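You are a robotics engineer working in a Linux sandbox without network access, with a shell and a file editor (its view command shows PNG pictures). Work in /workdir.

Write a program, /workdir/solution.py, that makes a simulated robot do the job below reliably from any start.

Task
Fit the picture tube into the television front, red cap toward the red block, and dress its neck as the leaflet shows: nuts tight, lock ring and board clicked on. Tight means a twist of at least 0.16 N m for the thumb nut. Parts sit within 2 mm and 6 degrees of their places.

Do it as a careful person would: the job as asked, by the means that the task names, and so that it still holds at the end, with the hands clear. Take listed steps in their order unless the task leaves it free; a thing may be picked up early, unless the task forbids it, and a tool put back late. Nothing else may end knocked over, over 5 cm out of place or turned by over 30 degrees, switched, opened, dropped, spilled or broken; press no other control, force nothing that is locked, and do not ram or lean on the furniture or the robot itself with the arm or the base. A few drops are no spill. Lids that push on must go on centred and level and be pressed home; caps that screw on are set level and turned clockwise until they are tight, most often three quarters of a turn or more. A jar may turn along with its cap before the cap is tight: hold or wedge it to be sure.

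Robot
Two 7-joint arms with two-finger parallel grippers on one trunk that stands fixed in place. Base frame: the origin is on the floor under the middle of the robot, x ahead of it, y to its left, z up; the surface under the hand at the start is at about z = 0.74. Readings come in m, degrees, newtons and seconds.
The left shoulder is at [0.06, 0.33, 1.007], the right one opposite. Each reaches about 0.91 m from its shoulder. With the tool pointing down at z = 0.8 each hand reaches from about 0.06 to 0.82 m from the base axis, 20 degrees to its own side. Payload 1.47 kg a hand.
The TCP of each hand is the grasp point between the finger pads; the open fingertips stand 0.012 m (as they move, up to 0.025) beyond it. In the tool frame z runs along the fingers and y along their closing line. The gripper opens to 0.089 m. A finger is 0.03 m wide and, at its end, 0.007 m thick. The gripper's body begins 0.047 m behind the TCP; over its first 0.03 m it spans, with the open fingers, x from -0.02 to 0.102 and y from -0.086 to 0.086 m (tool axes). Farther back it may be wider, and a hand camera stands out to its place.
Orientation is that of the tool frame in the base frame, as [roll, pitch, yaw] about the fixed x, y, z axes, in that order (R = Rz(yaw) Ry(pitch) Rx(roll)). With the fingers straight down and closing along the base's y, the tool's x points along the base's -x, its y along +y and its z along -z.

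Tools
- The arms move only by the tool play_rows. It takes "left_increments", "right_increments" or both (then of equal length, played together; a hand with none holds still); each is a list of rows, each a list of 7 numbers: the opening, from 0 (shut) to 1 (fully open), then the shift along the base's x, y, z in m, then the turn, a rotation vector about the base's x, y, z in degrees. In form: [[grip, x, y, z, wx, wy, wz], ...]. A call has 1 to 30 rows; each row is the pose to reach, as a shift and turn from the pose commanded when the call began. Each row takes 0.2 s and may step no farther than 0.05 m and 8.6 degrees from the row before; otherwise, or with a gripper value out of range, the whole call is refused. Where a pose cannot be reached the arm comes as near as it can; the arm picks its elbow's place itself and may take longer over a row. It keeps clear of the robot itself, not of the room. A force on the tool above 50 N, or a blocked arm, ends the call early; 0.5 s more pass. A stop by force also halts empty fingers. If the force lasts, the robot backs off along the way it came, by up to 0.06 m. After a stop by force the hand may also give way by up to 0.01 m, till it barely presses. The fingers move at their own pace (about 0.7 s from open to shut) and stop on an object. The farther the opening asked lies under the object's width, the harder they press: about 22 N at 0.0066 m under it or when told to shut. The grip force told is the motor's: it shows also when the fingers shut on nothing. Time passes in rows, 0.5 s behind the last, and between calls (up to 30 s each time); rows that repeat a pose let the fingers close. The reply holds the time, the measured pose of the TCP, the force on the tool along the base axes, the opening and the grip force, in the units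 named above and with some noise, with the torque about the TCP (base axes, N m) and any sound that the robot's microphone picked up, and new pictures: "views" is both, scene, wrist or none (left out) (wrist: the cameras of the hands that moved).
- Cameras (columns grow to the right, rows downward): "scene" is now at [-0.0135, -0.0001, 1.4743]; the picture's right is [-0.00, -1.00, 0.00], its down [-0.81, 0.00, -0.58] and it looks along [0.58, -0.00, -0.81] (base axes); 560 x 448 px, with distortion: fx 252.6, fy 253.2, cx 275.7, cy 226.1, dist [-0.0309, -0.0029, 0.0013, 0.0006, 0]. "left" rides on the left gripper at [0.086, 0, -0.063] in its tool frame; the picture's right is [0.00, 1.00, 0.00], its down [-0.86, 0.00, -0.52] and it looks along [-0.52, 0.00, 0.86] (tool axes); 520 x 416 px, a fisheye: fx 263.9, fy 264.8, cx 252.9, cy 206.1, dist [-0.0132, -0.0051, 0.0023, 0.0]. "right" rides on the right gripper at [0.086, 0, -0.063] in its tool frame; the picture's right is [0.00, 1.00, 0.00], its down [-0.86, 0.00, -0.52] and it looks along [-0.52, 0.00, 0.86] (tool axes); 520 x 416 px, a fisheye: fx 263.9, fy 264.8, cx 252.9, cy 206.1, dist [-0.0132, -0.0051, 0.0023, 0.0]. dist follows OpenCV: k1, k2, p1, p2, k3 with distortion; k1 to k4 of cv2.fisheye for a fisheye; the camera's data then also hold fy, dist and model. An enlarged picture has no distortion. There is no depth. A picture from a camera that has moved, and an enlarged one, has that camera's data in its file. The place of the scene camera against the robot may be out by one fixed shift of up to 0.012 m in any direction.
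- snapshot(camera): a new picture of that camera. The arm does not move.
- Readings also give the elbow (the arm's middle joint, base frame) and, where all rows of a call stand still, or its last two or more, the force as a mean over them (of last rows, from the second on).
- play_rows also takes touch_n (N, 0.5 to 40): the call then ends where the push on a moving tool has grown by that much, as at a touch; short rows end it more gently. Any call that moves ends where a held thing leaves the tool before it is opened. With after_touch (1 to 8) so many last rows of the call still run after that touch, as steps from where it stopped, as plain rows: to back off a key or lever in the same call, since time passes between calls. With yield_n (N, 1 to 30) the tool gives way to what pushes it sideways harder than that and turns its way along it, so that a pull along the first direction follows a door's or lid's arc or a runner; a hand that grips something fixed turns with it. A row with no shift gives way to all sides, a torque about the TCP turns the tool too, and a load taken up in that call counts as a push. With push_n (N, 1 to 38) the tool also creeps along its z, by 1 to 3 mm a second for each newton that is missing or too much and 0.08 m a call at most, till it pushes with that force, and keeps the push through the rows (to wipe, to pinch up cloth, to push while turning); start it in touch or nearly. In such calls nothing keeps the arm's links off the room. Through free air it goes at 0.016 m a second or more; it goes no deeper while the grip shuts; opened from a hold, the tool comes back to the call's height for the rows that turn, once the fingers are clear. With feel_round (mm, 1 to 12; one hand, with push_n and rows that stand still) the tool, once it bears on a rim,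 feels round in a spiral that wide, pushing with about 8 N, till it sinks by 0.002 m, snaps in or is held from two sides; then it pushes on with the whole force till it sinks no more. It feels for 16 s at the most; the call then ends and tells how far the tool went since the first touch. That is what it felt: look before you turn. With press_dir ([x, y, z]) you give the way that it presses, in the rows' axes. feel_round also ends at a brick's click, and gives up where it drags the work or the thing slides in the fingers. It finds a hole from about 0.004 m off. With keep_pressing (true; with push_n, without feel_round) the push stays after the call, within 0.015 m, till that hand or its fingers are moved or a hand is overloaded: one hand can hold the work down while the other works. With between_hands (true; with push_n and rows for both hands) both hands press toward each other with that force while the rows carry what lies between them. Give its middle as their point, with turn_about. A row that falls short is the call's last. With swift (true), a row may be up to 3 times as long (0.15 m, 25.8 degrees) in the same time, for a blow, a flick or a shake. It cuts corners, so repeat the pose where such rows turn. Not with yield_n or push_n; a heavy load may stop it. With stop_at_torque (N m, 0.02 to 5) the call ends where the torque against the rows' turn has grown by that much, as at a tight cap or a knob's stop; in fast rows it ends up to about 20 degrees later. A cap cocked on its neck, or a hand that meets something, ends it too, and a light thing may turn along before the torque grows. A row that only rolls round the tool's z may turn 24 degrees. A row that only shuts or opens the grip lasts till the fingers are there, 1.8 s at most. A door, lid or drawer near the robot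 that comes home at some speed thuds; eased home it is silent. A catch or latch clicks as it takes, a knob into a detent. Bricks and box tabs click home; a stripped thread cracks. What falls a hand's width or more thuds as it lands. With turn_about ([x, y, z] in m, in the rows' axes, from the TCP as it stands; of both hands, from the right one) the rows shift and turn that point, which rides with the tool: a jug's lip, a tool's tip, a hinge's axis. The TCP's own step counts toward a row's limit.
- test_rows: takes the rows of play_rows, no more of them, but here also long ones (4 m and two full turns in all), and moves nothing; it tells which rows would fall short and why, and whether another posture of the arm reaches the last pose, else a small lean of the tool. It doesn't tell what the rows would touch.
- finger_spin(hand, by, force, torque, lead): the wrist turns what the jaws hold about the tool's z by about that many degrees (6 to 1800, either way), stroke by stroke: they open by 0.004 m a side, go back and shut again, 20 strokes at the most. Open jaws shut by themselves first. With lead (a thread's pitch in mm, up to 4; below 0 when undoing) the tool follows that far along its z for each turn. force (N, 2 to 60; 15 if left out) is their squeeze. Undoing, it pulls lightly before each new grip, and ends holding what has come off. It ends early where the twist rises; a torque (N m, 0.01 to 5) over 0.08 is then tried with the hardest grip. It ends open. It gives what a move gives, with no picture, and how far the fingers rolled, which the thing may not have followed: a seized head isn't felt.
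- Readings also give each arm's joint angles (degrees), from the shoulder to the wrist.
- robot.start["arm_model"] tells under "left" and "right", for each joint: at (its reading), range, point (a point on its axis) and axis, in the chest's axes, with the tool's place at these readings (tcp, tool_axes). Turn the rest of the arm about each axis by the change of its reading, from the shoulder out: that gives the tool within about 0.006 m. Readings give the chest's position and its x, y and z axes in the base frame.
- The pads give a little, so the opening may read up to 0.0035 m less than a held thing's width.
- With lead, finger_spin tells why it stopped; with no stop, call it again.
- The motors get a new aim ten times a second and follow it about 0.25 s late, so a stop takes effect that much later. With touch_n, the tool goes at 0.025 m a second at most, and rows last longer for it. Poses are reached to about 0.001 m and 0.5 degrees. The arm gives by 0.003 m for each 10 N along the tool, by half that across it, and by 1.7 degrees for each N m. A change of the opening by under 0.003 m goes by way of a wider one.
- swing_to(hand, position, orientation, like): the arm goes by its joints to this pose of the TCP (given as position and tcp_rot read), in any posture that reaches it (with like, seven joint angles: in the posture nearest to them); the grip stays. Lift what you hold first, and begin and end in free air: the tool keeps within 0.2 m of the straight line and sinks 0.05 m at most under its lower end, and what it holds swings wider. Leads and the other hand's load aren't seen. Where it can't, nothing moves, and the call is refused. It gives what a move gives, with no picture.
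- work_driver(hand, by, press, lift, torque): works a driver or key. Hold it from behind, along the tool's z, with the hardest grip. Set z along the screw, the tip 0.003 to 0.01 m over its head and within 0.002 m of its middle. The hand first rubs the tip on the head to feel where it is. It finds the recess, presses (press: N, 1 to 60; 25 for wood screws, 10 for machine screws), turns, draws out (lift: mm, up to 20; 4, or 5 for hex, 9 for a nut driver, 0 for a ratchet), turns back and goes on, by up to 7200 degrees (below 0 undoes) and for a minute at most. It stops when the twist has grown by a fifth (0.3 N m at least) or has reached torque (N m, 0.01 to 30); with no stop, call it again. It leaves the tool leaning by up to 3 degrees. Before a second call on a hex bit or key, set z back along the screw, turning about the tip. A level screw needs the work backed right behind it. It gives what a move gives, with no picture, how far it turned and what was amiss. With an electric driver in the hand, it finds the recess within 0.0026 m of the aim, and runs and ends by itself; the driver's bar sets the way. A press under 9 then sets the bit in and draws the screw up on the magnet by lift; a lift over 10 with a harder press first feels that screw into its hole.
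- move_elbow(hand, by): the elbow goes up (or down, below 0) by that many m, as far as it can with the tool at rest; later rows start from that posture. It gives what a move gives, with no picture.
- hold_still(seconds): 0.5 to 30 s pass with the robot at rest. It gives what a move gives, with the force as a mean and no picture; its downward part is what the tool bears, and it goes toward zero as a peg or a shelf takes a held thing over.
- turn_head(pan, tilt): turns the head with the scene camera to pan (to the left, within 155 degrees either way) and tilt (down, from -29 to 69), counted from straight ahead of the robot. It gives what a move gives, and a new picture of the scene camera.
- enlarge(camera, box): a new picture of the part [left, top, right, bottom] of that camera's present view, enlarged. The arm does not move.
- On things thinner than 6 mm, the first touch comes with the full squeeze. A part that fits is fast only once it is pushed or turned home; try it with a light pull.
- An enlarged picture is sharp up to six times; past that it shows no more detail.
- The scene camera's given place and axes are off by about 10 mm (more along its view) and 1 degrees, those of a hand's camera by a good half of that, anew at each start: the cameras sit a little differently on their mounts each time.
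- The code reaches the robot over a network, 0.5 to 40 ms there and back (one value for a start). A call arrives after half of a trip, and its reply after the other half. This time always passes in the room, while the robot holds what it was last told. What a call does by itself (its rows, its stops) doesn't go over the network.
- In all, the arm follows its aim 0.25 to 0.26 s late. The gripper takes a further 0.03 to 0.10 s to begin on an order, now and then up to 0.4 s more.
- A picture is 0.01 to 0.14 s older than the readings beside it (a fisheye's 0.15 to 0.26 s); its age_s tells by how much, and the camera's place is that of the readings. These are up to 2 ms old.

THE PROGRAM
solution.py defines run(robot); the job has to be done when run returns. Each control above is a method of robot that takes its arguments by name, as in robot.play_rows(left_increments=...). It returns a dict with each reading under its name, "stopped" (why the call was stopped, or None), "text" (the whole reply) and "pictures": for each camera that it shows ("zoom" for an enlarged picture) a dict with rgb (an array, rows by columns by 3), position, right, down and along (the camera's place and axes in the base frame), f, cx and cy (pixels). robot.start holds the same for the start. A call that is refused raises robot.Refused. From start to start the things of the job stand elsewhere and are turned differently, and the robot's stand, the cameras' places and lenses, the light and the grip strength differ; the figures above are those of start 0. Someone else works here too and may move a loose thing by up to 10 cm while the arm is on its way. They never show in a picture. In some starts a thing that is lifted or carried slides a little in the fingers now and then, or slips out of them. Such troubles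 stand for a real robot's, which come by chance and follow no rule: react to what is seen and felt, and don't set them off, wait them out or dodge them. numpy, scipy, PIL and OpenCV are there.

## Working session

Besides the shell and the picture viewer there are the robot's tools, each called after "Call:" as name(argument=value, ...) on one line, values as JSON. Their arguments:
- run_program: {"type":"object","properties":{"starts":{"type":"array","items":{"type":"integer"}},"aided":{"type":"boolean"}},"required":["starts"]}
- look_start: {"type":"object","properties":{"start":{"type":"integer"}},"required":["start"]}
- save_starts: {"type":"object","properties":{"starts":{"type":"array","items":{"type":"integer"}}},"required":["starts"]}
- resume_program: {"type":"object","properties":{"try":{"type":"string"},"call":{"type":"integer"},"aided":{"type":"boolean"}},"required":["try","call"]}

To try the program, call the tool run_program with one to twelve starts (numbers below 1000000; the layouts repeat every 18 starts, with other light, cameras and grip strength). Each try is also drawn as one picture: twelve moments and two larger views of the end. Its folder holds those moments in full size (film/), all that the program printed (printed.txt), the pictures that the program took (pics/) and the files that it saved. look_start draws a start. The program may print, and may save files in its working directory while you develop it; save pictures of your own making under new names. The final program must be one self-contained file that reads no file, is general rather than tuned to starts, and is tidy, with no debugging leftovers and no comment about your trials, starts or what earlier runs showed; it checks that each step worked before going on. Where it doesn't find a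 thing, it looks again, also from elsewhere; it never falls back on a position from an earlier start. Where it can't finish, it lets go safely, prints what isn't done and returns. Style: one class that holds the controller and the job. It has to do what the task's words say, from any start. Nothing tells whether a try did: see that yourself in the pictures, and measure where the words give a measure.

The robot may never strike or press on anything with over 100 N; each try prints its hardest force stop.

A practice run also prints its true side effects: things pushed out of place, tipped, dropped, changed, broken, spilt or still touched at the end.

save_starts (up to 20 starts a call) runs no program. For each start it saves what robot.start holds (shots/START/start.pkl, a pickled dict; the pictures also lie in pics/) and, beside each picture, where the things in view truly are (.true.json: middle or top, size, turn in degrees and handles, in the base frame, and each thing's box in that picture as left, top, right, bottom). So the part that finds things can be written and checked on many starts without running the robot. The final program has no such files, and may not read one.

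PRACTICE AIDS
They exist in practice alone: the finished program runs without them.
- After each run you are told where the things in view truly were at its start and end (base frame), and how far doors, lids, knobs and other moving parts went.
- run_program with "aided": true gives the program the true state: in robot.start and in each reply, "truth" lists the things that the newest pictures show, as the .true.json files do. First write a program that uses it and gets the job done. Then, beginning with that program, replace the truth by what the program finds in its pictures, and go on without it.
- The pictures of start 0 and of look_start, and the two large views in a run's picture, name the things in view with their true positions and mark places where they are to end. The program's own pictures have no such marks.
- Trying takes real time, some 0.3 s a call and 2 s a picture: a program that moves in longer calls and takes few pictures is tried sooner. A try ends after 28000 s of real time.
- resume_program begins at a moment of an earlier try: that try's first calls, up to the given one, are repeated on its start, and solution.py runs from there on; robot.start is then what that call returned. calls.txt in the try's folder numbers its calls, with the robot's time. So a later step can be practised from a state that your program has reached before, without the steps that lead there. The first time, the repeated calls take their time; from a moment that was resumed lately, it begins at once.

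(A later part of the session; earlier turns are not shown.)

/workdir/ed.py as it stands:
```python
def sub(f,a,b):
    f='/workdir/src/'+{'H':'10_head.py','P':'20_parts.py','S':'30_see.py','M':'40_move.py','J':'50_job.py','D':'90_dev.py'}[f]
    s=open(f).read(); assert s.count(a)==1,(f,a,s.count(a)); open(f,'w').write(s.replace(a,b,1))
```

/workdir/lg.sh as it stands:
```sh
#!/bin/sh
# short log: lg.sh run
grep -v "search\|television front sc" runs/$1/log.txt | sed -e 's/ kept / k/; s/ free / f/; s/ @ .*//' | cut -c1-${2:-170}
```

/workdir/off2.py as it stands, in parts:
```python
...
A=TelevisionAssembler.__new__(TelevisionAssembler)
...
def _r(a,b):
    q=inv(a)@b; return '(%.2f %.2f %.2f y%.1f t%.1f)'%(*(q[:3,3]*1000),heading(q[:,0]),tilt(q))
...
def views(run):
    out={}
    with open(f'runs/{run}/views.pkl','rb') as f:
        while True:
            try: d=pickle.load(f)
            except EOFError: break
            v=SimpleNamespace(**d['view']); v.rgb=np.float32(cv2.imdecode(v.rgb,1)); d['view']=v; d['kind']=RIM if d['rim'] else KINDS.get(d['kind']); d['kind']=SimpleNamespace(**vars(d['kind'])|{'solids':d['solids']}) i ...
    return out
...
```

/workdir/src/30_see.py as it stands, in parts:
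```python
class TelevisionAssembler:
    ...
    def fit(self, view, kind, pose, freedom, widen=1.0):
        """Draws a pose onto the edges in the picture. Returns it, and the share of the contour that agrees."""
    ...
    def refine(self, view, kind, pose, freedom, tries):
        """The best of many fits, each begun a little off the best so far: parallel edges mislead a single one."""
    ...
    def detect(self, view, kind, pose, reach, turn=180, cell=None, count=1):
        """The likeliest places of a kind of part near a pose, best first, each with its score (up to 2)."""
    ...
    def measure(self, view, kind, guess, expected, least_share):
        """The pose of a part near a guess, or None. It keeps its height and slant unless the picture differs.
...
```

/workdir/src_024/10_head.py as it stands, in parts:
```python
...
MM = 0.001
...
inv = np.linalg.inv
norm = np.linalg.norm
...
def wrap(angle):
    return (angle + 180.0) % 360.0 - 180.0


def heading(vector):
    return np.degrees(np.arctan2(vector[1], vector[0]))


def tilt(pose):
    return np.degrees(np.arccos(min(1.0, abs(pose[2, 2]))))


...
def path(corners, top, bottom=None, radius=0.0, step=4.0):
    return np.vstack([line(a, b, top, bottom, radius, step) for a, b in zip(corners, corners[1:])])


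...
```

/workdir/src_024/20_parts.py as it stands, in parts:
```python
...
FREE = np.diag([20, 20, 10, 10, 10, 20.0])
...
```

Call:
run_program(starts=[73,74,77,78])

```text
start 73: the program ran to its end; ended at 1315 s after 594 calls; force stops 0; side effects: none; picture: runs/026_start73/film.png
truly, at the start (base frame, m): television front middle [0.565, 0.015, 0.764], turned -90.0 degrees; picture tube middle [0.585, 0.275, 0.839], turned -90.0 degrees; degaussing coil middle [0.651, -0.388, 0.755], turned -147.0 degrees; deflection yoke middle [0.679, -0.166, 0.781], turned 174.0 degrees; purple magnet ring middle [0.44, -0.24, 0.756], turned 0.0 degrees; purple magnet ring middle [0.515, -0.31, 0.756], turned 0.0 degrees; red magnet ring middle [0.515, -0.17, 0.756], turned 0.0 degrees; red magnet ring middle [0.44, -0.31, 0.756], turned 0.0 degrees; blue magnet ring middle [0.515, -0.38, 0.756], turned 0.0 degrees; blue magnet ring middle [0.44, -0.17, 0.756], turned 0.0 degrees; spacer ring middle [0.515, -0.24, 0.756], turned -90.0 degrees; thumb nut middle [0.423, 0.355, 0.757], turned 41.0 degrees; thumb nut middle [0.44, 0.305, 0.757], turned -90.0 degrees; thumb nut middle [0.438, 0.259, 0.757], turned -81.0 degrees; thumb nut middle [0.44, 0.185, 0.757], turned -90.0 degrees; lock ring middle [0.44, -0.38, 0.753], turned -90.0 degrees
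truly, at the end (base frame, m): television front middle [0.565, 0.015, 0.764], turned -90.0 degrees; picture tube middle [0.564, 0.014, 0.843], turned -90.0 degrees; degaussing coil middle [0.566, 0.016, 0.789], turned -90.0 degrees; deflection yoke middle [0.564, 0.014, 0.859], turned 173.0 degrees; purple magnet ring middle [0.565, 0.014, 0.869], turned 90.0 degrees; purple magnet ring middle [0.565, 0.014, 0.866], turned 89.0 degrees; red magnet ring middle [0.565, 0.014, 0.872], turned 90.0 degrees; red magnet ring middle [0.565, 0.014, 0.875], turned 90.0 degrees; blue magnet ring middle [0.565, 0.014, 0.878], turned 90.0 degrees; blue magnet ring middle [0.564, 0.014, 0.881], turned 90.0 degrees; spacer ring middle [0.565, 0.014, 0.884], turned -138.0 degrees; thumb nut middle [0.499, 0.097, 0.783], turned -8.0 degrees; thumb nut middle [0.499, -0.067, 0.783], turned -160.0 degrees; thumb nut middle [0.631, -0.068, 0.783], turned -129.0 degrees; thumb nut middle [0.631, 0.096, 0.783], turned -72.0 degrees; lock ring middle [0.564, 0.014, 0.894], turned -54.0 degrees

start 74: the program ran to its end; ended at 1476 s after 657 calls; force stops 0; side effects: none; picture: runs/026_start74/film.png
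truly, at the start (base frame, m): television front middle [0.515, 0.065, 0.764], turned -90.0 degrees; picture tube middle [0.535, 0.325, 0.839], turned -90.0 degrees; degaussing coil middle [0.574, -0.403, 0.754], turned -88.0 degrees; deflection yoke middle [0.577, -0.102, 0.781], turned 71.0 degrees; purple magnet ring middle [0.39, -0.19, 0.756], turned 0.0 degrees; purple magnet ring middle [0.465, -0.26, 0.756], turned 0.0 degrees; red magnet ring middle [0.465, -0.12, 0.756], turned 0.0 degrees; red magnet ring middle [0.39, -0.26, 0.756], turned 0.0 degrees; blue magnet ring middle [0.465, -0.33, 0.756], turned 0.0 degrees; blue magnet ring middle [0.39, -0.12, 0.756], turned 0.0 degrees; spacer ring middle [0.465, -0.19, 0.756], turned -90.0 degrees; thumb nut middle [0.39, 0.415, 0.757], turned -90.0 degrees; thumb nut middle [0.39, 0.355, 0.757], turned -90.0 degrees; thumb nut middle [0.39, 0.295, 0.757], turned -90.0 degrees; thumb nut middle [0.382, 0.216, 0.757], turned -24.0 degrees; lock ring middle [0.39, -0.33, 0.753], turned -90.0 degrees
truly, at the end (base frame, m): television front middle [0.514, 0.066, 0.764], turned -90.0 degrees; picture tube middle [0.515, 0.067, 0.843], turned -90.0 degrees; degaussing coil middle [0.516, 0.066, 0.789], turned -91.0 degrees; deflection yoke middle [0.515, 0.067, 0.859], turned 90.0 degrees; purple magnet ring middle [0.515, 0.066, 0.869], turned 88.0 degrees; purple magnet ring middle [0.515, 0.067, 0.866], turned 90.0 degrees; red magnet ring middle [0.514, 0.067, 0.872], turned 89.0 degrees; red magnet ring middle [0.514, 0.067, 0.875], turned 89.0 degrees; blue magnet ring middle [0.514, 0.067, 0.881], turned 90.0 degrees; blue magnet ring middle [0.515, 0.066, 0.878], turned 91.0 degrees; spacer ring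 middle [0.515, 0.067, 0.884], turned -67.0 degrees; thumb nut middle [0.581, 0.148, 0.783], turned -129.0 degrees; thumb nut middle [0.449, 0.149, 0.783], turned -133.0 degrees; thumb nut middle [0.448, -0.015, 0.783], turned -160.0 degrees; thumb nut middle [0.58, -0.016, 0.783], turned -68.0 degrees; lock ring middle [0.515, 0.067, 0.894], turned -53.0 degrees

start 77: the program ran to its end; ended at 1208 s after 529 calls; force stops 0; side effects: none; picture: runs/026_start77/film.png
truly, at the start (base frame, m): television front middle [0.515, 0.165, 0.764], turned -90.0 degrees; picture tube middle [0.527, 0.407, 0.839], turned -76.0 degrees; degaussing coil middle [0.65, -0.23, 0.754], turned -117.0 degrees; deflection yoke middle [0.574, -0.015, 0.781], turned -54.0 degrees; purple magnet ring middle [0.39, -0.09, 0.756], turned 0.0 degrees; purple magnet ring middle [0.465, -0.16, 0.756], turned 0.0 degrees; red magnet ring middle [0.465, -0.02, 0.756], turned 0.0 degrees; red magnet ring middle [0.39, -0.16, 0.756], turned 0.0 degrees; blue magnet ring middle [0.465, -0.23, 0.756], turned 0.0 degrees; blue magnet ring middle [0.39, -0.02, 0.756], turned 0.0 degrees; spacer ring middle [0.465, -0.09, 0.756], turned -90.0 degrees; thumb nut middle [0.381, 0.505, 0.757], turned -68.0 degrees; thumb nut middle [0.39, 0.455, 0.757], turned -90.0 degrees; thumb nut middle [0.39, 0.395, 0.757], turned -90.0 degrees; thumb nut middle [0.39, 0.335, 0.757], turned -90.0 degrees; lock ring middle [0.39, -0.23, 0.753], turned -90.0 degrees
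truly, at the end (base frame, m): television front middle [0.515, 0.165, 0.764], turned -90.0 degrees; picture tube middle [0.515, 0.166, 0.843], turned -90.0 degrees; degaussing coil middle [0.517, 0.165, 0.789], turned -90.0 degrees; deflection yoke middle [0.515, 0.165, 0.859], turned -45.0 degrees; purple magnet ring middle [0.515, 0.165, 0.869], turned -90.0 degrees; purple magnet ring middle [0.515, 0.165, 0.866], turned -90.0 degrees; red magnet ring middle [0.515, 0.165, 0.875], turned -90.0 degrees; red magnet ring middle [0.515, 0.165, 0.872], turned -90.0 degrees; blue magnet ring middle [0.515, 0.165, 0.878], turned 89.0 degrees; blue magnet ring middle [0.515, 0.165, 0.881], turned 89.0 degrees; spacer ring middle [0.515, 0.166, 0.884], turned -98.0 degrees; thumb nut middle [0.449, 0.247, 0.783], turned -145.0 degrees; thumb nut middle [0.448, 0.083, 0.783], turned -157.0 degrees; thumb nut middle [0.58, 0.083, 0.783], turned 167.0 degrees; thumb nut middle [0.581, 0.247, 0.783], turned -128.0 degrees; lock ring middle [0.515, 0.166, 0.894], turned -60.0 degrees

start 78: the program ran to its end; ended at 1487 s after 653 calls; force stops 2, the hardest at 52 N; side effects: none; picture: runs/026_start78/film.png
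truly, at the start (base frame, m): television front middle [0.515, 0.065, 0.764], turned -90.0 degrees; picture tube middle [0.535, 0.325, 0.839], turned -90.0 degrees; degaussing coil middle [0.611, -0.32, 0.755], turned -13.0 degrees; deflection yoke middle [0.311, -0.056, 0.781], turned -117.0 degrees; purple magnet ring middle [0.39, -0.19, 0.756], turned 0.0 degrees; purple magnet ring middle [0.465, -0.26, 0.756], turned 0.0 degrees; red magnet ring middle [0.465, -0.12, 0.756], turned 0.0 degrees; red magnet ring middle [0.39, -0.26, 0.756], turned 0.0 degrees; blue magnet ring middle [0.465, -0.33, 0.756], turned 0.0 degrees; blue magnet ring middle [0.39, -0.12, 0.756], turned 0.0 degrees; spacer ring middle [0.465, -0.19, 0.756], turned -90.0 degrees; thumb nut middle [0.39, 0.415, 0.757], turned -90.0 degrees; thumb nut middle [0.4, 0.35, 0.757], turned -157.0 degrees; thumb nut middle [0.403, 0.301, 0.757], turned 156.0 degrees; thumb nut middle [0.383, 0.223, 0.757], turned -80.0 degrees; lock ring middle [0.39, -0.33, 0.753], turned -90.0 degrees
truly, at the end (base frame, m): television front middle [0.514, 0.062, 0.764], turned -90.0 degrees; picture tube middle [0.515, 0.062, 0.843], turned -90.0 degrees; degaussing coil middle [0.515, 0.062, 0.789], turned -89.0 degrees; deflection yoke middle [0.328, 0.012, 0.769], turned 8.0 degrees; purple magnet ring middle [0.518, 0.062, 0.84], turned 88.0 degrees; purple magnet ring middle [0.512, 0.062, 0.843], turned 89.0 degrees; red magnet ring middle [0.465, -0.12, 0.756], turned 0.0 degrees; red magnet ring middle [0.39, -0.26, 0.756], turned 0.0 degrees; blue magnet ring middle [0.465, -0.33, 0.756], turned 0.0 degrees; blue magnet ring middle [0.39, -0.12, 0.756], turned 0.0 degrees; spacer ring middle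 [0.465, -0.19, 0.756], turned -90.0 degrees; thumb nut middle [0.448, -0.019, 0.783], turned -155.0 degrees; thumb nut middle [0.449, 0.145, 0.783], turned -180.0 degrees; thumb nut middle [0.581, 0.144, 0.783], turned 167.0 degrees; thumb nut middle [0.58, -0.02, 0.783], turned -130.0 degrees; lock ring middle [0.39, -0.33, 0.753], turned -90.0 degrees
Stopped: the purple ring cannot be picked up. Not done: purple ring, red ring, red ring, blue ring, blue ring, spacer, lock ring, board.
```

```bash
cd /workdir; ./lg.sh 026_start78 260 | sed -n '/===== yoke/,$p' | head -60; for s in 73 74 77 78; do echo == $s; grep -c "elbow" runs/026_start$s/log.txt; grep "!!" runs/026_start$s/log.txt | cut -c1-40,150-330 | head -12; grep "tighten" runs/026_start$s/log.txt | cut -c1-150; done
```

```text
 752.6 ===== yoke (0, 0, 78)
 772.0   TRI#47 yoke 1.00 310.1 -55.2 747.1 y4.3 t0.8 slant 1 low -0.0
 772.0 plan yoke right cost 2.14 tw 47>49 lean 0  1.1s
 777.3   elbow right [108 -35 -43 136 -24  72 -83] > [ 75 -25 -16 137  -7  67 -98] 
 781.7   see#50 yoke sc 1.15 k(1.14 -0.18 0.00 y0.0 t0.0) 0.87 f(-0.01 0.04 0.08 y-0.0 t0.0) 0.87 
 781.7 plan yoke right cost 2.03 tw 47>49 lean 0  0.8s
 800.0   see#51 yoke sc 0.76 k(0.28 0.04 0.00 y-0.0 t0.0) 0.69 f(-0.20 0.03 -0.13 y0.0 t0.3) 0.72 
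 800.0   load change (0.28 0.04 0.00 y0.0 t0.0) w 28.2 F 28.3
 817.6   insert yoke left 0.18 drop 0.0 clicked False F [-0.3, 1.4, 0.8]
 821.1   see#53 yoke sc 1.04 k(-0.13 -0.28 0.00 y-0.0 t0.0) 0.69 f(0.04 0.23 0.75 y-0.0 t0.1) 0.75 
 821.1   PLACED (-0.13 -0.28 0.00 y-0.0 t0.0)
 821.1 ===== purple ring (0, 0, 118)
 821.1 plan purple ring right cost 5.95 tw -23>49 lean 0  0.0s
 828.2   see#54 purple ring sc 1.80 k(-0.80 2.20 0.00 y0.2 t0.0) 0.96 f(0.11 0.00 0.16 y0.0 t0.3) 0.96 
 828.2 plan purple ring right cost 6.34 tw -23>49 lean 0  0.0s
 846.4   see#55 purple ring sc 1.45 k(-1.51 0.25 -0.00 y-0.2 t0.0) 0.43 f(1.14 -0.59 1.80 y8.9 t4.1) 0.74 FREE
 846.4   load change (-0.38 -0.34 1.80 y8.6 t4.1) w 40.4 F 26.5
 859.8   insert purple ring left 0.29 drop 8.0 clicked False F [-0.9, -0.6, -0.7]
 863.2   see#57 purple ring sc 0.94 k(-0.60 -0.23 0.00 y-16.2 t0.0) 0.60 f(2.76 -0.24 4.11 y0.7 t4.3) 0.69 
 863.2   PLACED (-0.60 -0.23 0.00 y-16.2 t0.0)
 866.9   see#59 purple ring sc 0.96 k(-0.53 -0.23 0.00 y-17.6 t0.0) 0.89 f(-1.66 1.07 0.14 y-0.3 t7.3) 0.64 
 866.9   PLACED (-0.53 -0.23 0.00 y-17.6 t0.0)
 866.9 plan purple ring right cost 9.89 tw 32>49 lean 0  0.1s
 887.1   see#60 purple ring sc 1.55 k(0.22 -0.26 -0.00 y0.3 t0.0) 0.85 f(-0.01 0.00 0.00 y-0.0 t0.4) 0.85 
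 887.1   load change (0.22 -0.26 -0.00 y0.3 t0.0) w 40.8 F 27.8
 901.1   !! right n37 {'touch_n': 4.0} at 514.1 60.4 895.9 y89.6 t0.3 err [-0.7 -0.8  0.9] F [-1.0, -0.5, -1.1] M [0.02, 0.0, -0.02] w 28.0 J 54 30 -16 90 9 62 -54  stopped in row 6 (right hand): the held thing left the tool; the commanded pose is now the meas
 901.1   insert purple ring left 0.90 drop 5.5 clicked False F [-1.0, -0.5, -1.1]
 901.1   set_down w 28.0
 907.2   !! right n31  at 368.5 59.2 819.9 y-0.2 t0.1 err [ 1.2  1.1 23.4] F [-0.1, -0.1, -0.9] M [0.0, 0.02, 0.02] w 27.4 J 71 18 -20 121 9 42 45  stopped in row 28 (right hand): the force on the tool passed its limit at 50 N (the readings are from after th s
 909.9   !! right n12  at 368.9 57.9 819.0 y44.6 t0.3 err [ 1.7  0.1 22.5] F [-0.9, -0.9, 1.7] M [-0.06, 0.04, -0.03] w 27.4 J 64 17 -12 122 5 41 3  stopped in row 11 (right hand): the force on the tool passed its limit at 52 N (the readings are from after th 
 912.9   !! right n12  at 369.2 56.9 816.8 y90.2 t1.3 err [ 1.8 -0.6 20.3] F [-8.6, -19.6, 40.0] M [0.27, 0.5, 0.32] w 27.8 J 55 17 -4 123 3 40 -42  the arm fell short the arm fell short []
 920.0   set down at 371.2 61.5 747.0 y135.0 t0.0 tw 83 tilt 1 [49.3, 16.6, 2.5, 121.0, -1.7, 41.9, -81.2]
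 920.0 plan purple ring right cost 4.23 tw 83>49 lean 0  0.1s
 922.1   see#62 purple ring sc 0.63 k(-6.97 -16.35 0.00 y41.9 t0.0) 0.32 f(-4.44 2.53 -1.61 y12.1 t23.0) 0.33 
 949.1   TRI#63 purple ring 0.66 376.3 71.0 761.7 y-42.1 t52.3 slant 52 low -7.0
 949.1   righting ('left', 'cost 3.8', '375.4 71.8 780.7 y-50.0 t0.0', 'tw -11', 'w 41.0', 'end 30') 0.1s
 967.2   set_down w 45.4
 978.2   set down at 368.2 82.2 747.0 y-135.0 t0.0 tw -94 tilt 30 [44.8, 4.7, 9.4, 139.3, -41.3, 49.8, -49.7]
 993.2   TRI#66 purple ring 0.69 364.7 89.2 765.2 y-67.7 t62.3 slant 62 low 0.1
 993.2   righting ('right', 'cost 7.1', '368.9 92.5 782.6 y40.0 t0.0', 'tw -14', 'w 51.3', 'end -62') 0.2s
1018.0   set_down w 44.6
1025.2   !! right n22 {'touch_n': 3.0} at 341.0 93.2 795.7 y-89.7 t59.0 err [-2.7 -1.8 28.6] F [0.3, -0.1, -1.7] M [0.04, -0.02, -0.02] w 44.6 J 69 84 -7 20 -19 130 150  the arm fell short the arm fell short ['right hand out of reach, approached as far as the 
1028.1   set down at 339.9 82.3 747.0 y-90.0 t0.0 tw -146 tilt 59 [69.7, 77.9, -7.6, 26.1, -19.1, 129.8, 149.2]
1036.2   elbow left [ 25 -52 -33 132 -26  94   1] > [-25 -39  -3 133  -2  85 -28] 
1054.1   TRI#69 purple ring 0.88 347.3 85.2 747.7 y138.3 t1.8 slant 2 low -0.0
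1054.1 plan purple ring left cost 4.34 tw -1>-60 lean 0  0.1s
1062.5   see#72 purple ring sc 1.19 k(-0.09 -0.02 0.00 y-0.2 t0.0) 0.62 f(0.32 -0.08 -0.49 y0.1 t0.8) 0.59 
1062.5 plan purple ring left cost 4.13 tw -1>-60 lean 0  0.1s
1068.9 plan purple ring left cost 4.13 tw -1>-60 lean 0  0.1s
1070.5   see#73 purple ring sc 1.32 k(0.66 -1.24 0.00 y2.6 t0.0) 0.76 f(0.41 -0.11 -0.55 y-0.0 t0.3) 0.78 
1089.5   TRI#74 purple ring 0.95 347.6 87.0 748.1 y-39.7 t0.9 slant 1 low 0.6
1089.5   righting ('left', 'cost 1.9', '347.6 87.0 770.7 y-40.0 t0.0', 'tw 0', 'w 40.9', 'end 1') 0.9s
1121.7   TRI#77 purple ring 0.97 347.7 87.0 748.5 y-38.8 t1.6 slant 2 low 0.8
1121.7   righting ('left', 'cost 1.8', '347.7 87.1 770.7 y-10.0 t0.0', 'tw 30', 'w 40.9', 'end 2') 0.9s
1155.6   TRI#80 purple ring 0.96 347.7 87.1 748.3 y-38.7 t0.9 slant 1 low 0.8
1155.6   righting ('left', 'cost 1.8', '347.7 87.1 770.7 y-60.0 t0.0', 'tw -20', 'w 40.9', 'end 1') 1.1s
1174.4   set_down w 37.7
1184.3   set down at 342.1 83.0 747.0 y0.0 t0.0 tw 41 tilt 1 [41.3, 0.4, -0.5, 147.3, 1.0, 33.2, 39.6]
1203.6   TRI#83 purple ring 0.97 342.0 82.8 748.3 y-158.2 t0.2 slant 0 low 1.2
1203.6 plan purple ring left cost 4.40 tw 63>-60 lean 0  0.1s
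== 73
6
1305.0   !! left n17 {'touch_n': 16.0} a-10 66 38 snap   []
 257.4   tighten span 285 2129:0.01 2138:-0.02 2147:0.01 2156:0.02 2165:0.03 2174:0.04 2183:0.05 2192:0.11 2201:0.16 2210:0.25
 444.8   tighten span 90 2129:0.02 2138:0.01 2147:0.02 2156:0.01 2165:0.11 2174:0.14 2183:0.15 2192:0.24 2201:0.23
 563.5   tighten span 225 2129:-0.02 2138:-0.01 2147:-0.02 2156:0.03 2165:-0.01 2174:0.01 2183:0.07 2192:0.18 2201:0.24 2210:0.28
 685.6   tighten span 210 2129:0.01 2138:-0.05 2147:0.02 2156:0.05 2165:0.07 2174:0.11 2183:0.11 2192:0.02 2201:-0.09 2210:0.23 2219:0.28
== 74
8
1467.3   !! left n17 {'touch_n': 16.0} a107 -2 62 30 snap   []
 269.3   tighten span 285 2129:0.00 2138:0.02 2147:0.04 2156:0.00 2165:0.02 2174:0.07 2183:0.13 2192:0.20 2201:0.10 2210:0.10 2219:-0.09 2228:0.29
 421.6   tighten span 105 2129:0.02 2138:0.01 2147:0.09 2156:0.10 2165:0.06 2174:0.20 2183:0.36
 547.2   tighten span 240 2129:0.04 2138:0.00 2147:0.00 2156:0.00 2165:0.01 2174:0.05 2183:0.11 2192:0.05 2201:-0.06 2210:0.14 2219:0.31
 672.5   tighten span 210 2129:0.01 2138:-0.03 2147:-0.03 2156:0.02 2165:0.05 2174:0.18 2183:0.11 2192:0.10 2201:-0.01 2210:0.11 2219:0.31
== 77
6
1198.9   !! left n17 {'touch_n': 16.0} a5 114 -1 64 -70 snap   []
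 258.7   tighten span 285 2129:0.03 2138:0.02 2147:0.05 2156:0.04 2165:0.13 2174:0.22 2183:0.38
 406.7   tighten span 165 2129:0.04 2138:0.02 2147:0.10 2156:0.10 2165:0.11 2174:0.28
 513.9   tighten span 240 2129:-0.01 2138:0.01 2147:0.03 2156:0.07 2165:0.14 2174:0.35
 637.2   tighten span 210 2129:-0.04 2138:-0.04 2147:0.03 2156:0.05 2165:0.03 2174:0.06 2183:0.23 2192:0.22
== 78
7
 901.1   !! right n37 {'touch_n': 4.0} a16 90 9 62 -54  stopped in row 6 (right hand): the held thing left the tool; the commanded pose is now the measured one stopped in row 6 (right hand): the held thing left the tool; 
 907.2   !! right n31  at 368.5 59.2 819topped in row 28 (right hand): the force on the tool passed its limit at 50 N (the readings are from after th stopped in row 28 (right hand): the force on the tool passed its limit 
 909.9   !! right n12  at 368.9 57.9 819stopped in row 11 (right hand): the force on the tool passed its limit at 52 N (the readings are from after th stopped in row 11 (right hand): the force on the tool passed its limit
 912.9   !! right n12  at 369.2 56.9 816the arm fell short the arm fell short []
1025.2   !! right n22 {'touch_n': 3.0} a4 -7 20 -19 130 150  the arm fell short the arm fell short ['right hand out of reach, approached as far as the arm can: row 3 (row 3: the arm is stretched; short by 0.004 m and 1.0 
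 260.9   tighten span 285 2129:-0.03 2138:0.04 2147:0.03 2156:0.01 2165:0.03 2174:-0.08 2183:0.13 2192:0.18 2201:0.16 2210:0.39
 409.4   tighten span 105 2129:-0.01 2138:0.01 2147:0.05 2156:0.06 2165:0.08 2174:0.21 2183:0.33
 542.3   tighten span 225 2129:0.02 2138:0.04 2147:0.05 2156:-0.01 2165:0.09 2174:0.16 2183:0.19 2192:0.33
 663.7   tighten span 210 2129:-0.01 2138:0.02 2147:-0.02 2156:0.01 2165:0.06 2174:0.19 2183:0.23 2192:0.15 2201:0.05 2210:0.20
```

```bash
cd /workdir; awk '$1>828 && $1<921' runs/026_start78/moves.txt | cut -c1-200; python off2.py 390 026_start78:54-62; grep "insert lock\|insert board" runs/026_start7[347]/log.txt | cut -c1-160
```

```text
 828.2 right n24  at 391.8 -192.6 806.2 y0.1 t0.1 err [ 0.8 -0.3  0.1] F [-0.4, -1.0, 0.0] M [0.0, -0.03, 0.01] w 56.9 J 46 -3 -24 151 -3 32 24  
 829.5 right n2  at 390.6 -190.2 806.0 y0.1 t0.1 err [ 0.4 -0.1 -0.1] F [-0.4, -0.4, -1.2] M [-0.01, 0.0, 0.0] w 56.9 J 47 -4 -24 151 -3 32 25  
 831.4 right n7 {'touch_n': 8.0} at 389.2 -190.3 784.9 y0.1 t0.2 err [-1.  -0.2 -0.2] F [0.7, 0.3, -0.1] M [-0.01, 0.0, 0.02] w 56.9 J 47 0 -24 152 0 28 22  
 834.3 right n12 {'touch_n': 4.0} at 390.3 -190.3 776.6 y0.1 t0.1 err [ 0.1 -0.2  1. ] F [-0.2, 1.1, 0.2] M [0.01, -0.03, -0.03] w 56.9 J 47 2 -24 152 2 26 21  
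 835.6 right n3  at 390.4 -190.4 775.7 y0.0 t0.1 err [ 0.2 -0.3  0.1] F [-1.1, -0.1, -0.1] M [0.01, 0.01, 0.01] w 40.7 J 47 3 -23 152 2 26 21  
 836.5 right n1  at 390.4 -190.4 775.7 y0.1 t0.1 err [ 0.2 -0.3  0.1] F [-0.9, 0.7, 0.7] M [0.01, 0.02, 0.01] w 45.4 J 47 3 -23 152 2 26 21  
 837.9 right n3  at 390.4 -190.4 775.7 y0.1 t0.1 err [ 0.2 -0.3  0.1] F [-1.3, 0.6, 0.7] M [-0.01, -0.02, 0.02] w 40.9 J 47 3 -23 152 2 26 21  
 840.4 right n10  at 391.5 -189.8 810.7 y0.1 t0.1 err [1.3 0.3 0.1] F [0.1, -0.1, 0.1] M [-0.02, -0.01, 0.01] w 40.9 J 46 -4 -23 151 -3 33 25  
 846.4 right n27  at 515.3 62.1 967.8 y89.5 t0.1 err [0.3 0.  1.1] F [1.3, 0.3, -0.7] M [-0.01, -0.01, -0.01] w 40.4 J 53 27 -17 82 8 72 -53  
 849.8 right n4  at 516.6 62.1 964.9 y81.0 t4.1 err [ 0.7  0.3 -0. ] F [0.1, 0.7, 0.5] M [0.0, 0.0, 0.04] w 40.4 J 52 29 -17 79 12 76 -48  
 851.5 right n6  at 516.8 62.3 958.1 y81.1 t4.1 err [0.9 0.5 0.2] F [-0.5, 0.3, -0.4] M [0.05, 0.02, 0.03] w 40.4 J 52 29 -17 80 12 75 -48  
 859.8 right n36 {'touch_n': 4.0} at 516.0 61.4 892.2 y81.1 t4.3 err [ 0.1 -0.4  0.3] F [-0.9, -0.6, -0.7] M [-0.02, -0.01, -0.02] w 40.4 J 51 31 -15 87 13 65 -49  
 860.7 right n1  at 516.0 61.4 892.2 y81.1 t4.3 err [ 0.1 -0.4  0.3] F [1.4, 0.3, 0.3] M [-0.01, -0.01, 0.02] w 57.1 J 51 31 -15 87 13 65 -49  
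 863.2 right n10  at 516.4 61.7 969.1 y81.1 t4.3 err [ 0.5 -0.1 -0.3] F [-0.2, -0.3, 0.2] M [-0.01, 0.02, 0.04] w 57.1 J 52 29 -18 79 12 76 -48  
 866.9 right n9  at 515.4 60.4 969.6 y40.8 t4.3 err [ 0.1 -0.2  0.2] F [-0.1, 0.1, 0.2] M [0.03, 0.03, 0.0] w 57.1 J 56 26 -22 84 15 72 -10  
 871.5 right n9  at 515.4 60.9 971.8 y72.0 t0.1 err [ 0.  -0.4  0.7] F [0.5, 0.4, -0.3] M [-0.01, 0.01, -0.01] w 57.1 J 54 27 -18 82 8 73 -36  
 872.4 right n2  at 515.4 60.9 971.8 y72.0 t0.1 err [ 0.  -0.4  0.7] F [-0.6, 0.7, -0.9] M [-0.04, -0.01, 0.02] w 57.1 J 54 27 -18 82 8 73 -36  
 876.3 right n17 {'touch_n': 8.0} at 515.3 61.7 898.4 y72.0 t0.1 err [-0.1  0.4  0.2] F [0.5, 0.0, -0.2] M [0.0, 0.01, -0.01] w 57.1 J 56 30 -19 90 10 62 -38  
 879.2 right n12 {'touch_n': 4.0} at 515.5 61.0 889.5 y72.0 t0.1 err [ 0.1 -0.3  0.8] F [0.0, -0.8, 0.4] M [0.01, 0.0, -0.01] w 57.1 J 55 30 -18 90 11 61 -38  
 880.7 right n3  at 515.7 61.2 889.5 y72.5 t0.2 err [ 0.3 -0.1  0.8] F [-0.5, -0.2, 2.0] M [-0.03, 0.04, -0.01] w 40.9 J 55 30 -18 90 11 61 -38  
 881.7 right n1  at 515.8 61.2 889.5 y72.5 t0.2 err [ 0.4 -0.1  0.8] F [-1.3, 0.3, 1.7] M [0.01, 0.0, -0.01] w 45.6 J 55 30 -18 90 11 61 -38  
 883.0 right n3  at 515.7 61.1 889.5 y72.5 t0.1 err [ 0.3 -0.2  0.8] F [-0.1, 0.5, 2.9] M [0.01, 0.03, 0.01] w 40.8 J 55 30 -18 90 10 61 -38  
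 887.1 right n18  at 516.1 60.8 972.2 y72.5 t0.1 err [ 0.7 -0.5  0.5] F [0.1, 0.2, -0.4] M [0.01, 0.01, 0.02] w 40.8 J 54 27 -18 82 8 73 -37  
 891.2 right n5  at 514.7 60.6 970.7 y89.6 t0.2 err [-0.1 -0.6  0.2] F [-0.3, -0.4, 0.0] M [-0.01, -0.02, 0.02] w 40.8 J 52 26 -15 83 7 72 -53  
 892.9 right n6  at 514.9 61.7 963.3 y89.5 t0.2 err [ 0.1  0.5 -0.2] F [0.1, -0.4, -0.1] M [-0.03, -0.02, -0.02] w 40.8 J 52 26 -15 83 7 71 -53  
 901.1 right n37 {'touch_n': 4.0} at 514.1 60.4 895.9 y89.6 t0.3 err [-0.7 -0.8  0.9] F [-1.0, -0.5, -1.1] M [0.02, 0.0, -0.02] w 28.0 J 54 30 -16 90 9 62 -54  stopped in row 6 (right hand): the held 
 907.2 right n31  at 368.5 59.2 819.9 y-0.2 t0.1 err [ 1.2  1.1 23.4] F [-0.1, -0.1, -0.9] M [0.0, 0.02, 0.02] w 27.4 J 71 18 -20 121 9 42 45  stopped in row 28 (right hand): the force on the tool pas
 909.9 right n12  at 368.9 57.9 819.0 y44.6 t0.3 err [ 1.7  0.1 22.5] F [-0.9, -0.9, 1.7] M [-0.06, 0.04, -0.03] w 27.4 J 64 17 -12 122 5 41 3  stopped in row 11 (right hand): the force on the tool pa
 912.9 right n12  at 369.2 56.9 816.8 y90.2 t1.3 err [ 1.8 -0.6 20.3] F [-8.6, -19.6, 40.0] M [0.27, 0.5, 0.32] w 27.8 J 55 17 -4 123 3 40 -42  the arm fell short
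 915.8 right n12  at 370.9 61.3 793.1 y134.3 t0.8 err [ 3.2  3.9 -3.4] F [1.9, -5.2, 26.9] M [0.16, 0.52, 0.1] w 27.8 J 50 20 2 122 -2 37 -81  
 916.9 right n21 {'touch_n': 3.0} at 371.0 61.0 792.6 y134.7 t0.6 err [ 3.3  3.6 25.1] F [-0.6, 0.0, -1.8] M [-0.06, 0.0, -0.01] w 27.8 J 50 20 2 122 -2 37 -82  stopped in row 3 (right hand): the forc
 918.0 right n1  at 371.7 61.6 792.9 y134.1 t0.7 err [0.7 0.6 0.3] F [0.1, 0.3, -0.7] M [-0.01, 0.0, 0.01] w 56.8 J 50 20 2 122 -2 37 -81  
 920.0 right n7  at 370.9 62.0 825.7 y134.1 t0.7 err [-0.1  1.   0.1] F [-0.8, 0.0, 0.6] M [-0.02, -0.02, -0.03] w 56.8 J 49 17 2 121 -2 42 -81  
runs/026_start73/log.txt:1257.4   insert lock ring left -0.21 drop 0.0 clicked True F [-5.0, -3.2, 8.8]
runs/026_start73/log.txt:1305.0   insert board left 0.29 drop 0.0 clicked True F [-1.0, 2.1, 11.1]
runs/026_start74/log.txt:1422.5   insert lock ring left -0.49 drop 0.0 clicked True F [-2.4, -2.5, 8.5]
runs/026_start74/log.txt:1467.3   insert board left 0.51 drop 0.0 clicked True F [-3.0, 0.8, 13.2]
runs/026_start77/log.txt:1153.8   insert lock ring left -0.03 drop 0.0 clicked True F [-2.9, -2.0, 10.0]
runs/026_start77/log.txt:1198.9   insert board left -0.03 drop 0.0 clicked True F [-2.6, 1.8, 13.4]
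```

View /workdir/pics/m.png

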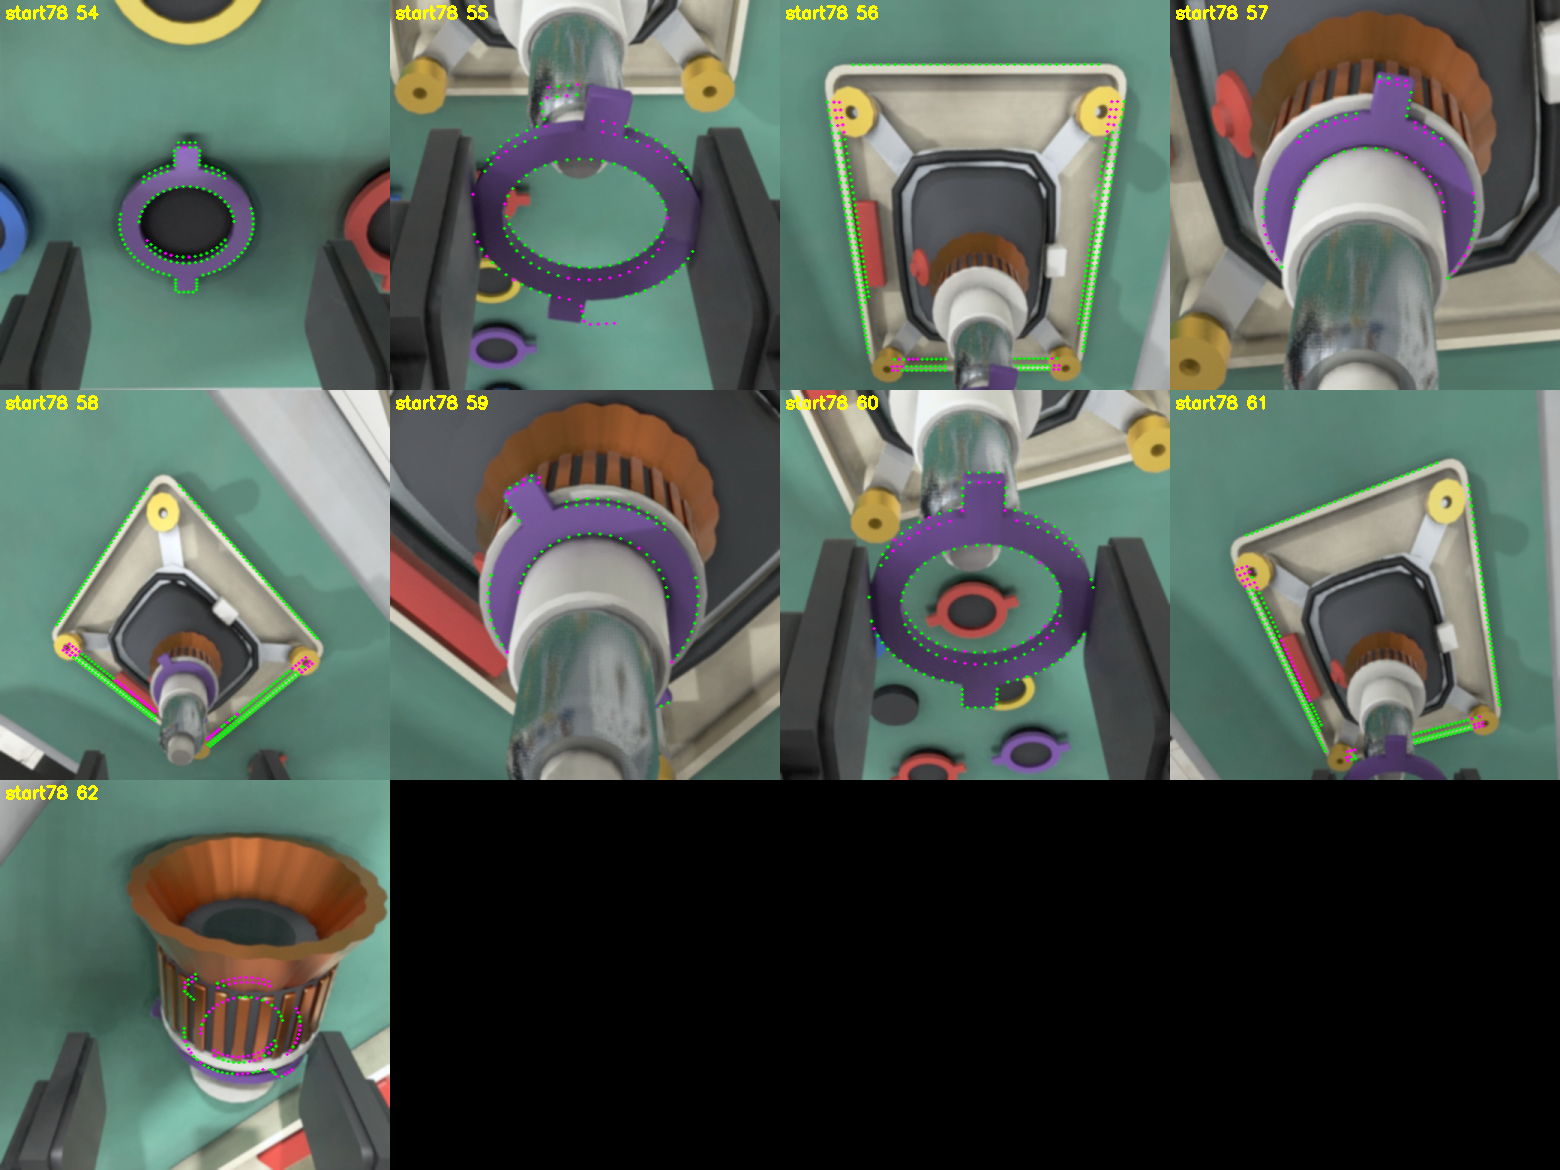

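```bash
cd /workdir; cat > t25.py <<'EOF'
# ring measurement regression: held rings, with the turn searched again in the plane that the free fit found
from off2 import *
from off2 import _d,_r
import glob,os
runs=sys.argv[1:] or [os.path.basename(r) for r in sorted(glob.glob('runs/02[0146]_*'))]
out=[]
def note(view,kind,guess,score,kept,ks,free,fs,pose): A.last=(ks,fs,pose is free)
A.note=note
for run in runs:
    V=views(run)
    for n,d in V.items():
        if d.kind is None or not d.kind.rest or not d.kind.symmetry or not (d.held or d.kind.solids): continue
        t=time.time(); p=A.measure(d.view,d.kind,d.guess,True,0.5); t=time.time()-t
        q=inv(d.pose)@p if p is not None else None
        ch=q is None or abs(wrap(2*heading(q[:,0])))/2>1.5 or tilt(q)>2 or norm(q[:3,3])>0.8*MM
        sh=A.last[1] if A.last[2] else A.last[0]
        out.append((d.held,sh,t))
        if ch or d.held and sh<0.75: print(run,n,d.kind.name,'held' if d.held else 'neck','old',_r(d.guess,d.pose),'new',p is not None and _r(d.guess,p),'%.2f %.2f %s'%A.last,'CHANGED'*bool(ch))
o=np.array(out); print(len(o),'held',np.percentile(o[o[:,0]>0,1],[0,5,25,50]),'neck',np.percentile(o[o[:,0]==0,1],[0,5,25,50]),'t',o[:,2].mean())
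EOF
python t25.py 2>&1 | tail -30
```

```text
020_start43 64 purple ring neck old (0.46 0.22 0.00 y5.1 t0.0) new (0.57 0.25 0.00 y-0.2 t0.0) 0.86 0.68 False CHANGED
020_start43 66 purple ring neck old (0.31 0.17 0.00 y-0.4 t0.0) new (1.29 -1.08 2.69 y-0.7 t3.0) 0.77 0.81 True CHANGED
020_start43 76 red ring neck old (-0.39 -0.50 0.00 y1.9 t0.0) new (-0.38 -0.49 0.00 y7.1 t0.0) 0.71 0.73 False CHANGED
021_start48 53 purple ring neck old (-0.02 -0.13 0.69 y0.5 t5.9) new (-0.46 0.00 0.00 y-0.4 t0.0) 0.54 0.62 False CHANGED
021_start48 57 purple ring held old (-0.83 -0.51 0.01 y0.3 t0.0) new (-0.83 -0.50 0.01 y0.3 t0.0) 0.71 0.89 False 
021_start48 59 purple ring neck old (-0.76 -0.11 -0.80 y0.7 t3.5) new (-0.56 -0.03 0.00 y0.2 t0.0) 0.51 0.64 False CHANGED
021_start48 63 red ring neck old (-1.05 0.14 -0.51 y0.6 t3.1) new (-1.13 0.19 0.00 y0.1 t0.0) 0.52 0.70 False CHANGED
021_start51 56 purple ring neck old (-1.51 -0.22 -0.81 y0.2 t1.2) new (-1.06 -0.19 0.00 y-0.0 t0.0) 0.57 0.62 False CHANGED
021_start51 58 purple ring neck old (-1.38 1.09 -0.99 y1.8 t1.9) new (-1.03 0.66 0.00 y-1.3 t0.0) 0.47 0.49 False CHANGED
021_start52 73 red ring held old (0.02 -0.01 -0.00 y0.0 t0.0) new (0.01 -0.02 0.00 y0.0 t0.0) 0.74 0.98 False 
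021_start52 75 red ring held old (0.16 0.11 0.00 y-0.1 t0.0) new (0.16 0.10 0.00 y-0.0 t0.0) 0.62 0.97 False 
024_start0 97 purple ring neck old (-0.46 -0.09 4.28 y-1.7 t16.7) new (-0.72 -0.36 0.00 y-1.0 t0.0) 0.51 0.66 False CHANGED
024_start0 99 purple ring neck old (-1.35 0.22 1.33 y-0.7 t8.2) new (-0.49 -0.05 0.00 y-1.7 t0.0) 0.63 0.56 False CHANGED
024_start17 92 purple ring neck old (1.56 -0.15 6.04 y-1.4 t2.8) new (-0.84 -0.17 0.00 y-0.1 t0.0) 0.63 0.71 False CHANGED
024_start17 111 red ring held old (-0.75 -0.14 0.01 y0.2 t0.0) new (-0.76 -0.14 0.01 y0.2 t0.0) 0.69 0.92 False 
026_start73 55 red ring held old (-0.19 0.03 0.00 y-0.1 t0.0) new (-0.23 0.06 0.00 y-0.1 t0.0) 0.65 0.88 False 
026_start74 59 red ring held old (-0.21 0.26 0.00 y0.3 t0.0) new (-0.19 0.27 0.00 y0.3 t0.0) 0.73 0.90 False 
026_start74 61 red ring held old (-0.03 -0.02 0.00 y0.1 t0.0) new (-0.04 -0.03 0.00 y0.1 t0.0) 0.66 0.88 False 
026_start77 53 purple ring held old (-0.43 -0.23 -0.00 y-0.2 t0.0) new (-0.46 -0.24 -0.00 y-0.2 t0.0) 0.63 0.94 False 
026_start78 55 purple ring held old (-0.38 -0.34 1.80 y8.6 t4.1) new (-0.35 -0.33 1.82 y8.6 t4.1) 0.43 0.73 True 
026_start78 57 purple ring neck old (-0.60 -0.23 0.00 y-16.2 t0.0) new (-0.60 -0.25 0.00 y-10.9 t0.0) 0.59 0.72 False CHANGED
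026_start78 59 purple ring neck old (-0.53 -0.23 0.00 y-17.6 t0.0) new (-1.22 0.56 0.00 y-18.8 t0.0) 0.51 0.68 False CHANGED
026_start78 93 purple ring neck old (14.35 0.72 0.00 y-7.6 t0.0) new False 0.21 0.34 False CHANGED
026_start78 95 purple ring neck old (0.39 3.10 -25.86 y-18.2 t0.5) new (7.52 -3.21 0.00 y-5.3 t0.0) 0.42 0.50 False CHANGED
114 held [0.62 0.66 0.79 0.86] neck [0.21 0.46 0.57 0.8 ] t 1.2880947903582924
```

```bash
cd /workdir; cat > e.py <<'EOF'
from ed import sub
sub('S','''        differs = abs(''','''        if kind.rest and free_share < 0.85:
            # At the wrong height the narrow tabs of a ring are easily missed, so its turn is searched for anew.
            again = self.refine(view, kind, self.detect(view, kind, free, 2, 45)[0][0], FREE, 20)
            free, free_share = max((free, free_share), again, key=lambda fit: fit[1])
        differs = abs(''')
EOF
python e.py; python t25.py 2>&1 | tail -30
```

```text
020_start43 64 purple ring neck old (0.46 0.22 0.00 y5.1 t0.0) new (0.57 0.25 0.00 y-0.2 t0.0) 0.86 0.68 False CHANGED
020_start43 66 purple ring neck old (0.31 0.17 0.00 y-0.4 t0.0) new (1.29 -1.08 2.69 y-0.7 t3.0) 0.77 0.81 True CHANGED
020_start43 76 red ring neck old (-0.39 -0.50 0.00 y1.9 t0.0) new (-0.38 -0.49 0.00 y7.1 t0.0) 0.71 0.73 False CHANGED
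021_start48 53 purple ring neck old (-0.02 -0.13 0.69 y0.5 t5.9) new (-0.46 0.00 0.00 y-0.4 t0.0) 0.54 0.62 False CHANGED
021_start48 57 purple ring held old (-0.83 -0.51 0.01 y0.3 t0.0) new (-0.83 -0.50 0.01 y0.3 t0.0) 0.71 0.89 False 
021_start48 59 purple ring neck old (-0.76 -0.11 -0.80 y0.7 t3.5) new (-0.56 -0.03 0.00 y0.2 t0.0) 0.51 0.64 False CHANGED
021_start48 63 red ring neck old (-1.05 0.14 -0.51 y0.6 t3.1) new (-1.13 0.19 0.00 y0.1 t0.0) 0.52 0.70 False CHANGED
021_start51 56 purple ring neck old (-1.51 -0.22 -0.81 y0.2 t1.2) new (-1.06 -0.19 0.00 y-0.0 t0.0) 0.57 0.72 False CHANGED
021_start51 58 purple ring neck old (-1.38 1.09 -0.99 y1.8 t1.9) new (-1.03 0.66 0.00 y-1.3 t0.0) 0.47 0.53 False CHANGED
021_start52 73 red ring held old (0.02 -0.01 -0.00 y0.0 t0.0) new (0.01 -0.02 0.00 y0.0 t0.0) 0.74 0.98 False 
021_start52 75 red ring held old (0.16 0.11 0.00 y-0.1 t0.0) new (0.16 0.10 0.00 y-0.0 t0.0) 0.62 0.97 False 
024_start0 97 purple ring neck old (-0.46 -0.09 4.28 y-1.7 t16.7) new (-0.72 -0.36 0.00 y-1.0 t0.0) 0.51 0.66 False CHANGED
024_start0 99 purple ring neck old (-1.35 0.22 1.33 y-0.7 t8.2) new (-0.49 -0.05 0.00 y-1.7 t0.0) 0.63 0.62 False CHANGED
024_start17 92 purple ring neck old (1.56 -0.15 6.04 y-1.4 t2.8) new (-0.84 -0.17 0.00 y-0.1 t0.0) 0.63 0.71 False CHANGED
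024_start17 111 red ring held old (-0.75 -0.14 0.01 y0.2 t0.0) new (-0.76 -0.14 0.01 y0.2 t0.0) 0.69 0.92 False 
026_start73 55 red ring held old (-0.19 0.03 0.00 y-0.1 t0.0) new (-0.23 0.06 0.00 y-0.1 t0.0) 0.65 0.88 False 
026_start74 59 red ring held old (-0.21 0.26 0.00 y0.3 t0.0) new (-0.19 0.27 0.00 y0.3 t0.0) 0.73 0.90 False 
026_start74 61 red ring held old (-0.03 -0.02 0.00 y0.1 t0.0) new (-0.04 -0.03 0.00 y0.1 t0.0) 0.66 0.88 False 
026_start77 53 purple ring held old (-0.43 -0.23 -0.00 y-0.2 t0.0) new (-0.46 -0.24 -0.00 y-0.2 t0.0) 0.63 0.94 False 
026_start78 55 purple ring held old (-0.38 -0.34 1.80 y8.6 t4.1) new (-0.26 -0.30 1.90 y-7.4 t4.1) 0.43 0.84 True CHANGED
026_start78 57 purple ring neck old (-0.60 -0.23 0.00 y-16.2 t0.0) new (-0.60 -0.25 0.00 y-10.9 t0.0) 0.59 0.74 False CHANGED
026_start78 59 purple ring neck old (-0.53 -0.23 0.00 y-17.6 t0.0) new (-1.22 0.56 0.00 y-18.8 t0.0) 0.51 0.68 False CHANGED
026_start78 93 purple ring neck old (14.35 0.72 0.00 y-7.6 t0.0) new False 0.21 0.46 False CHANGED
026_start78 95 purple ring neck old (0.39 3.10 -25.86 y-18.2 t0.5) new (0.29 3.20 -25.99 y-1.1 t1.2) 0.42 0.87 True CHANGED
114 held [0.62 0.66 0.79 0.86] neck [0.21 0.49 0.59 0.8 ] t 1.6126670879230165
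```

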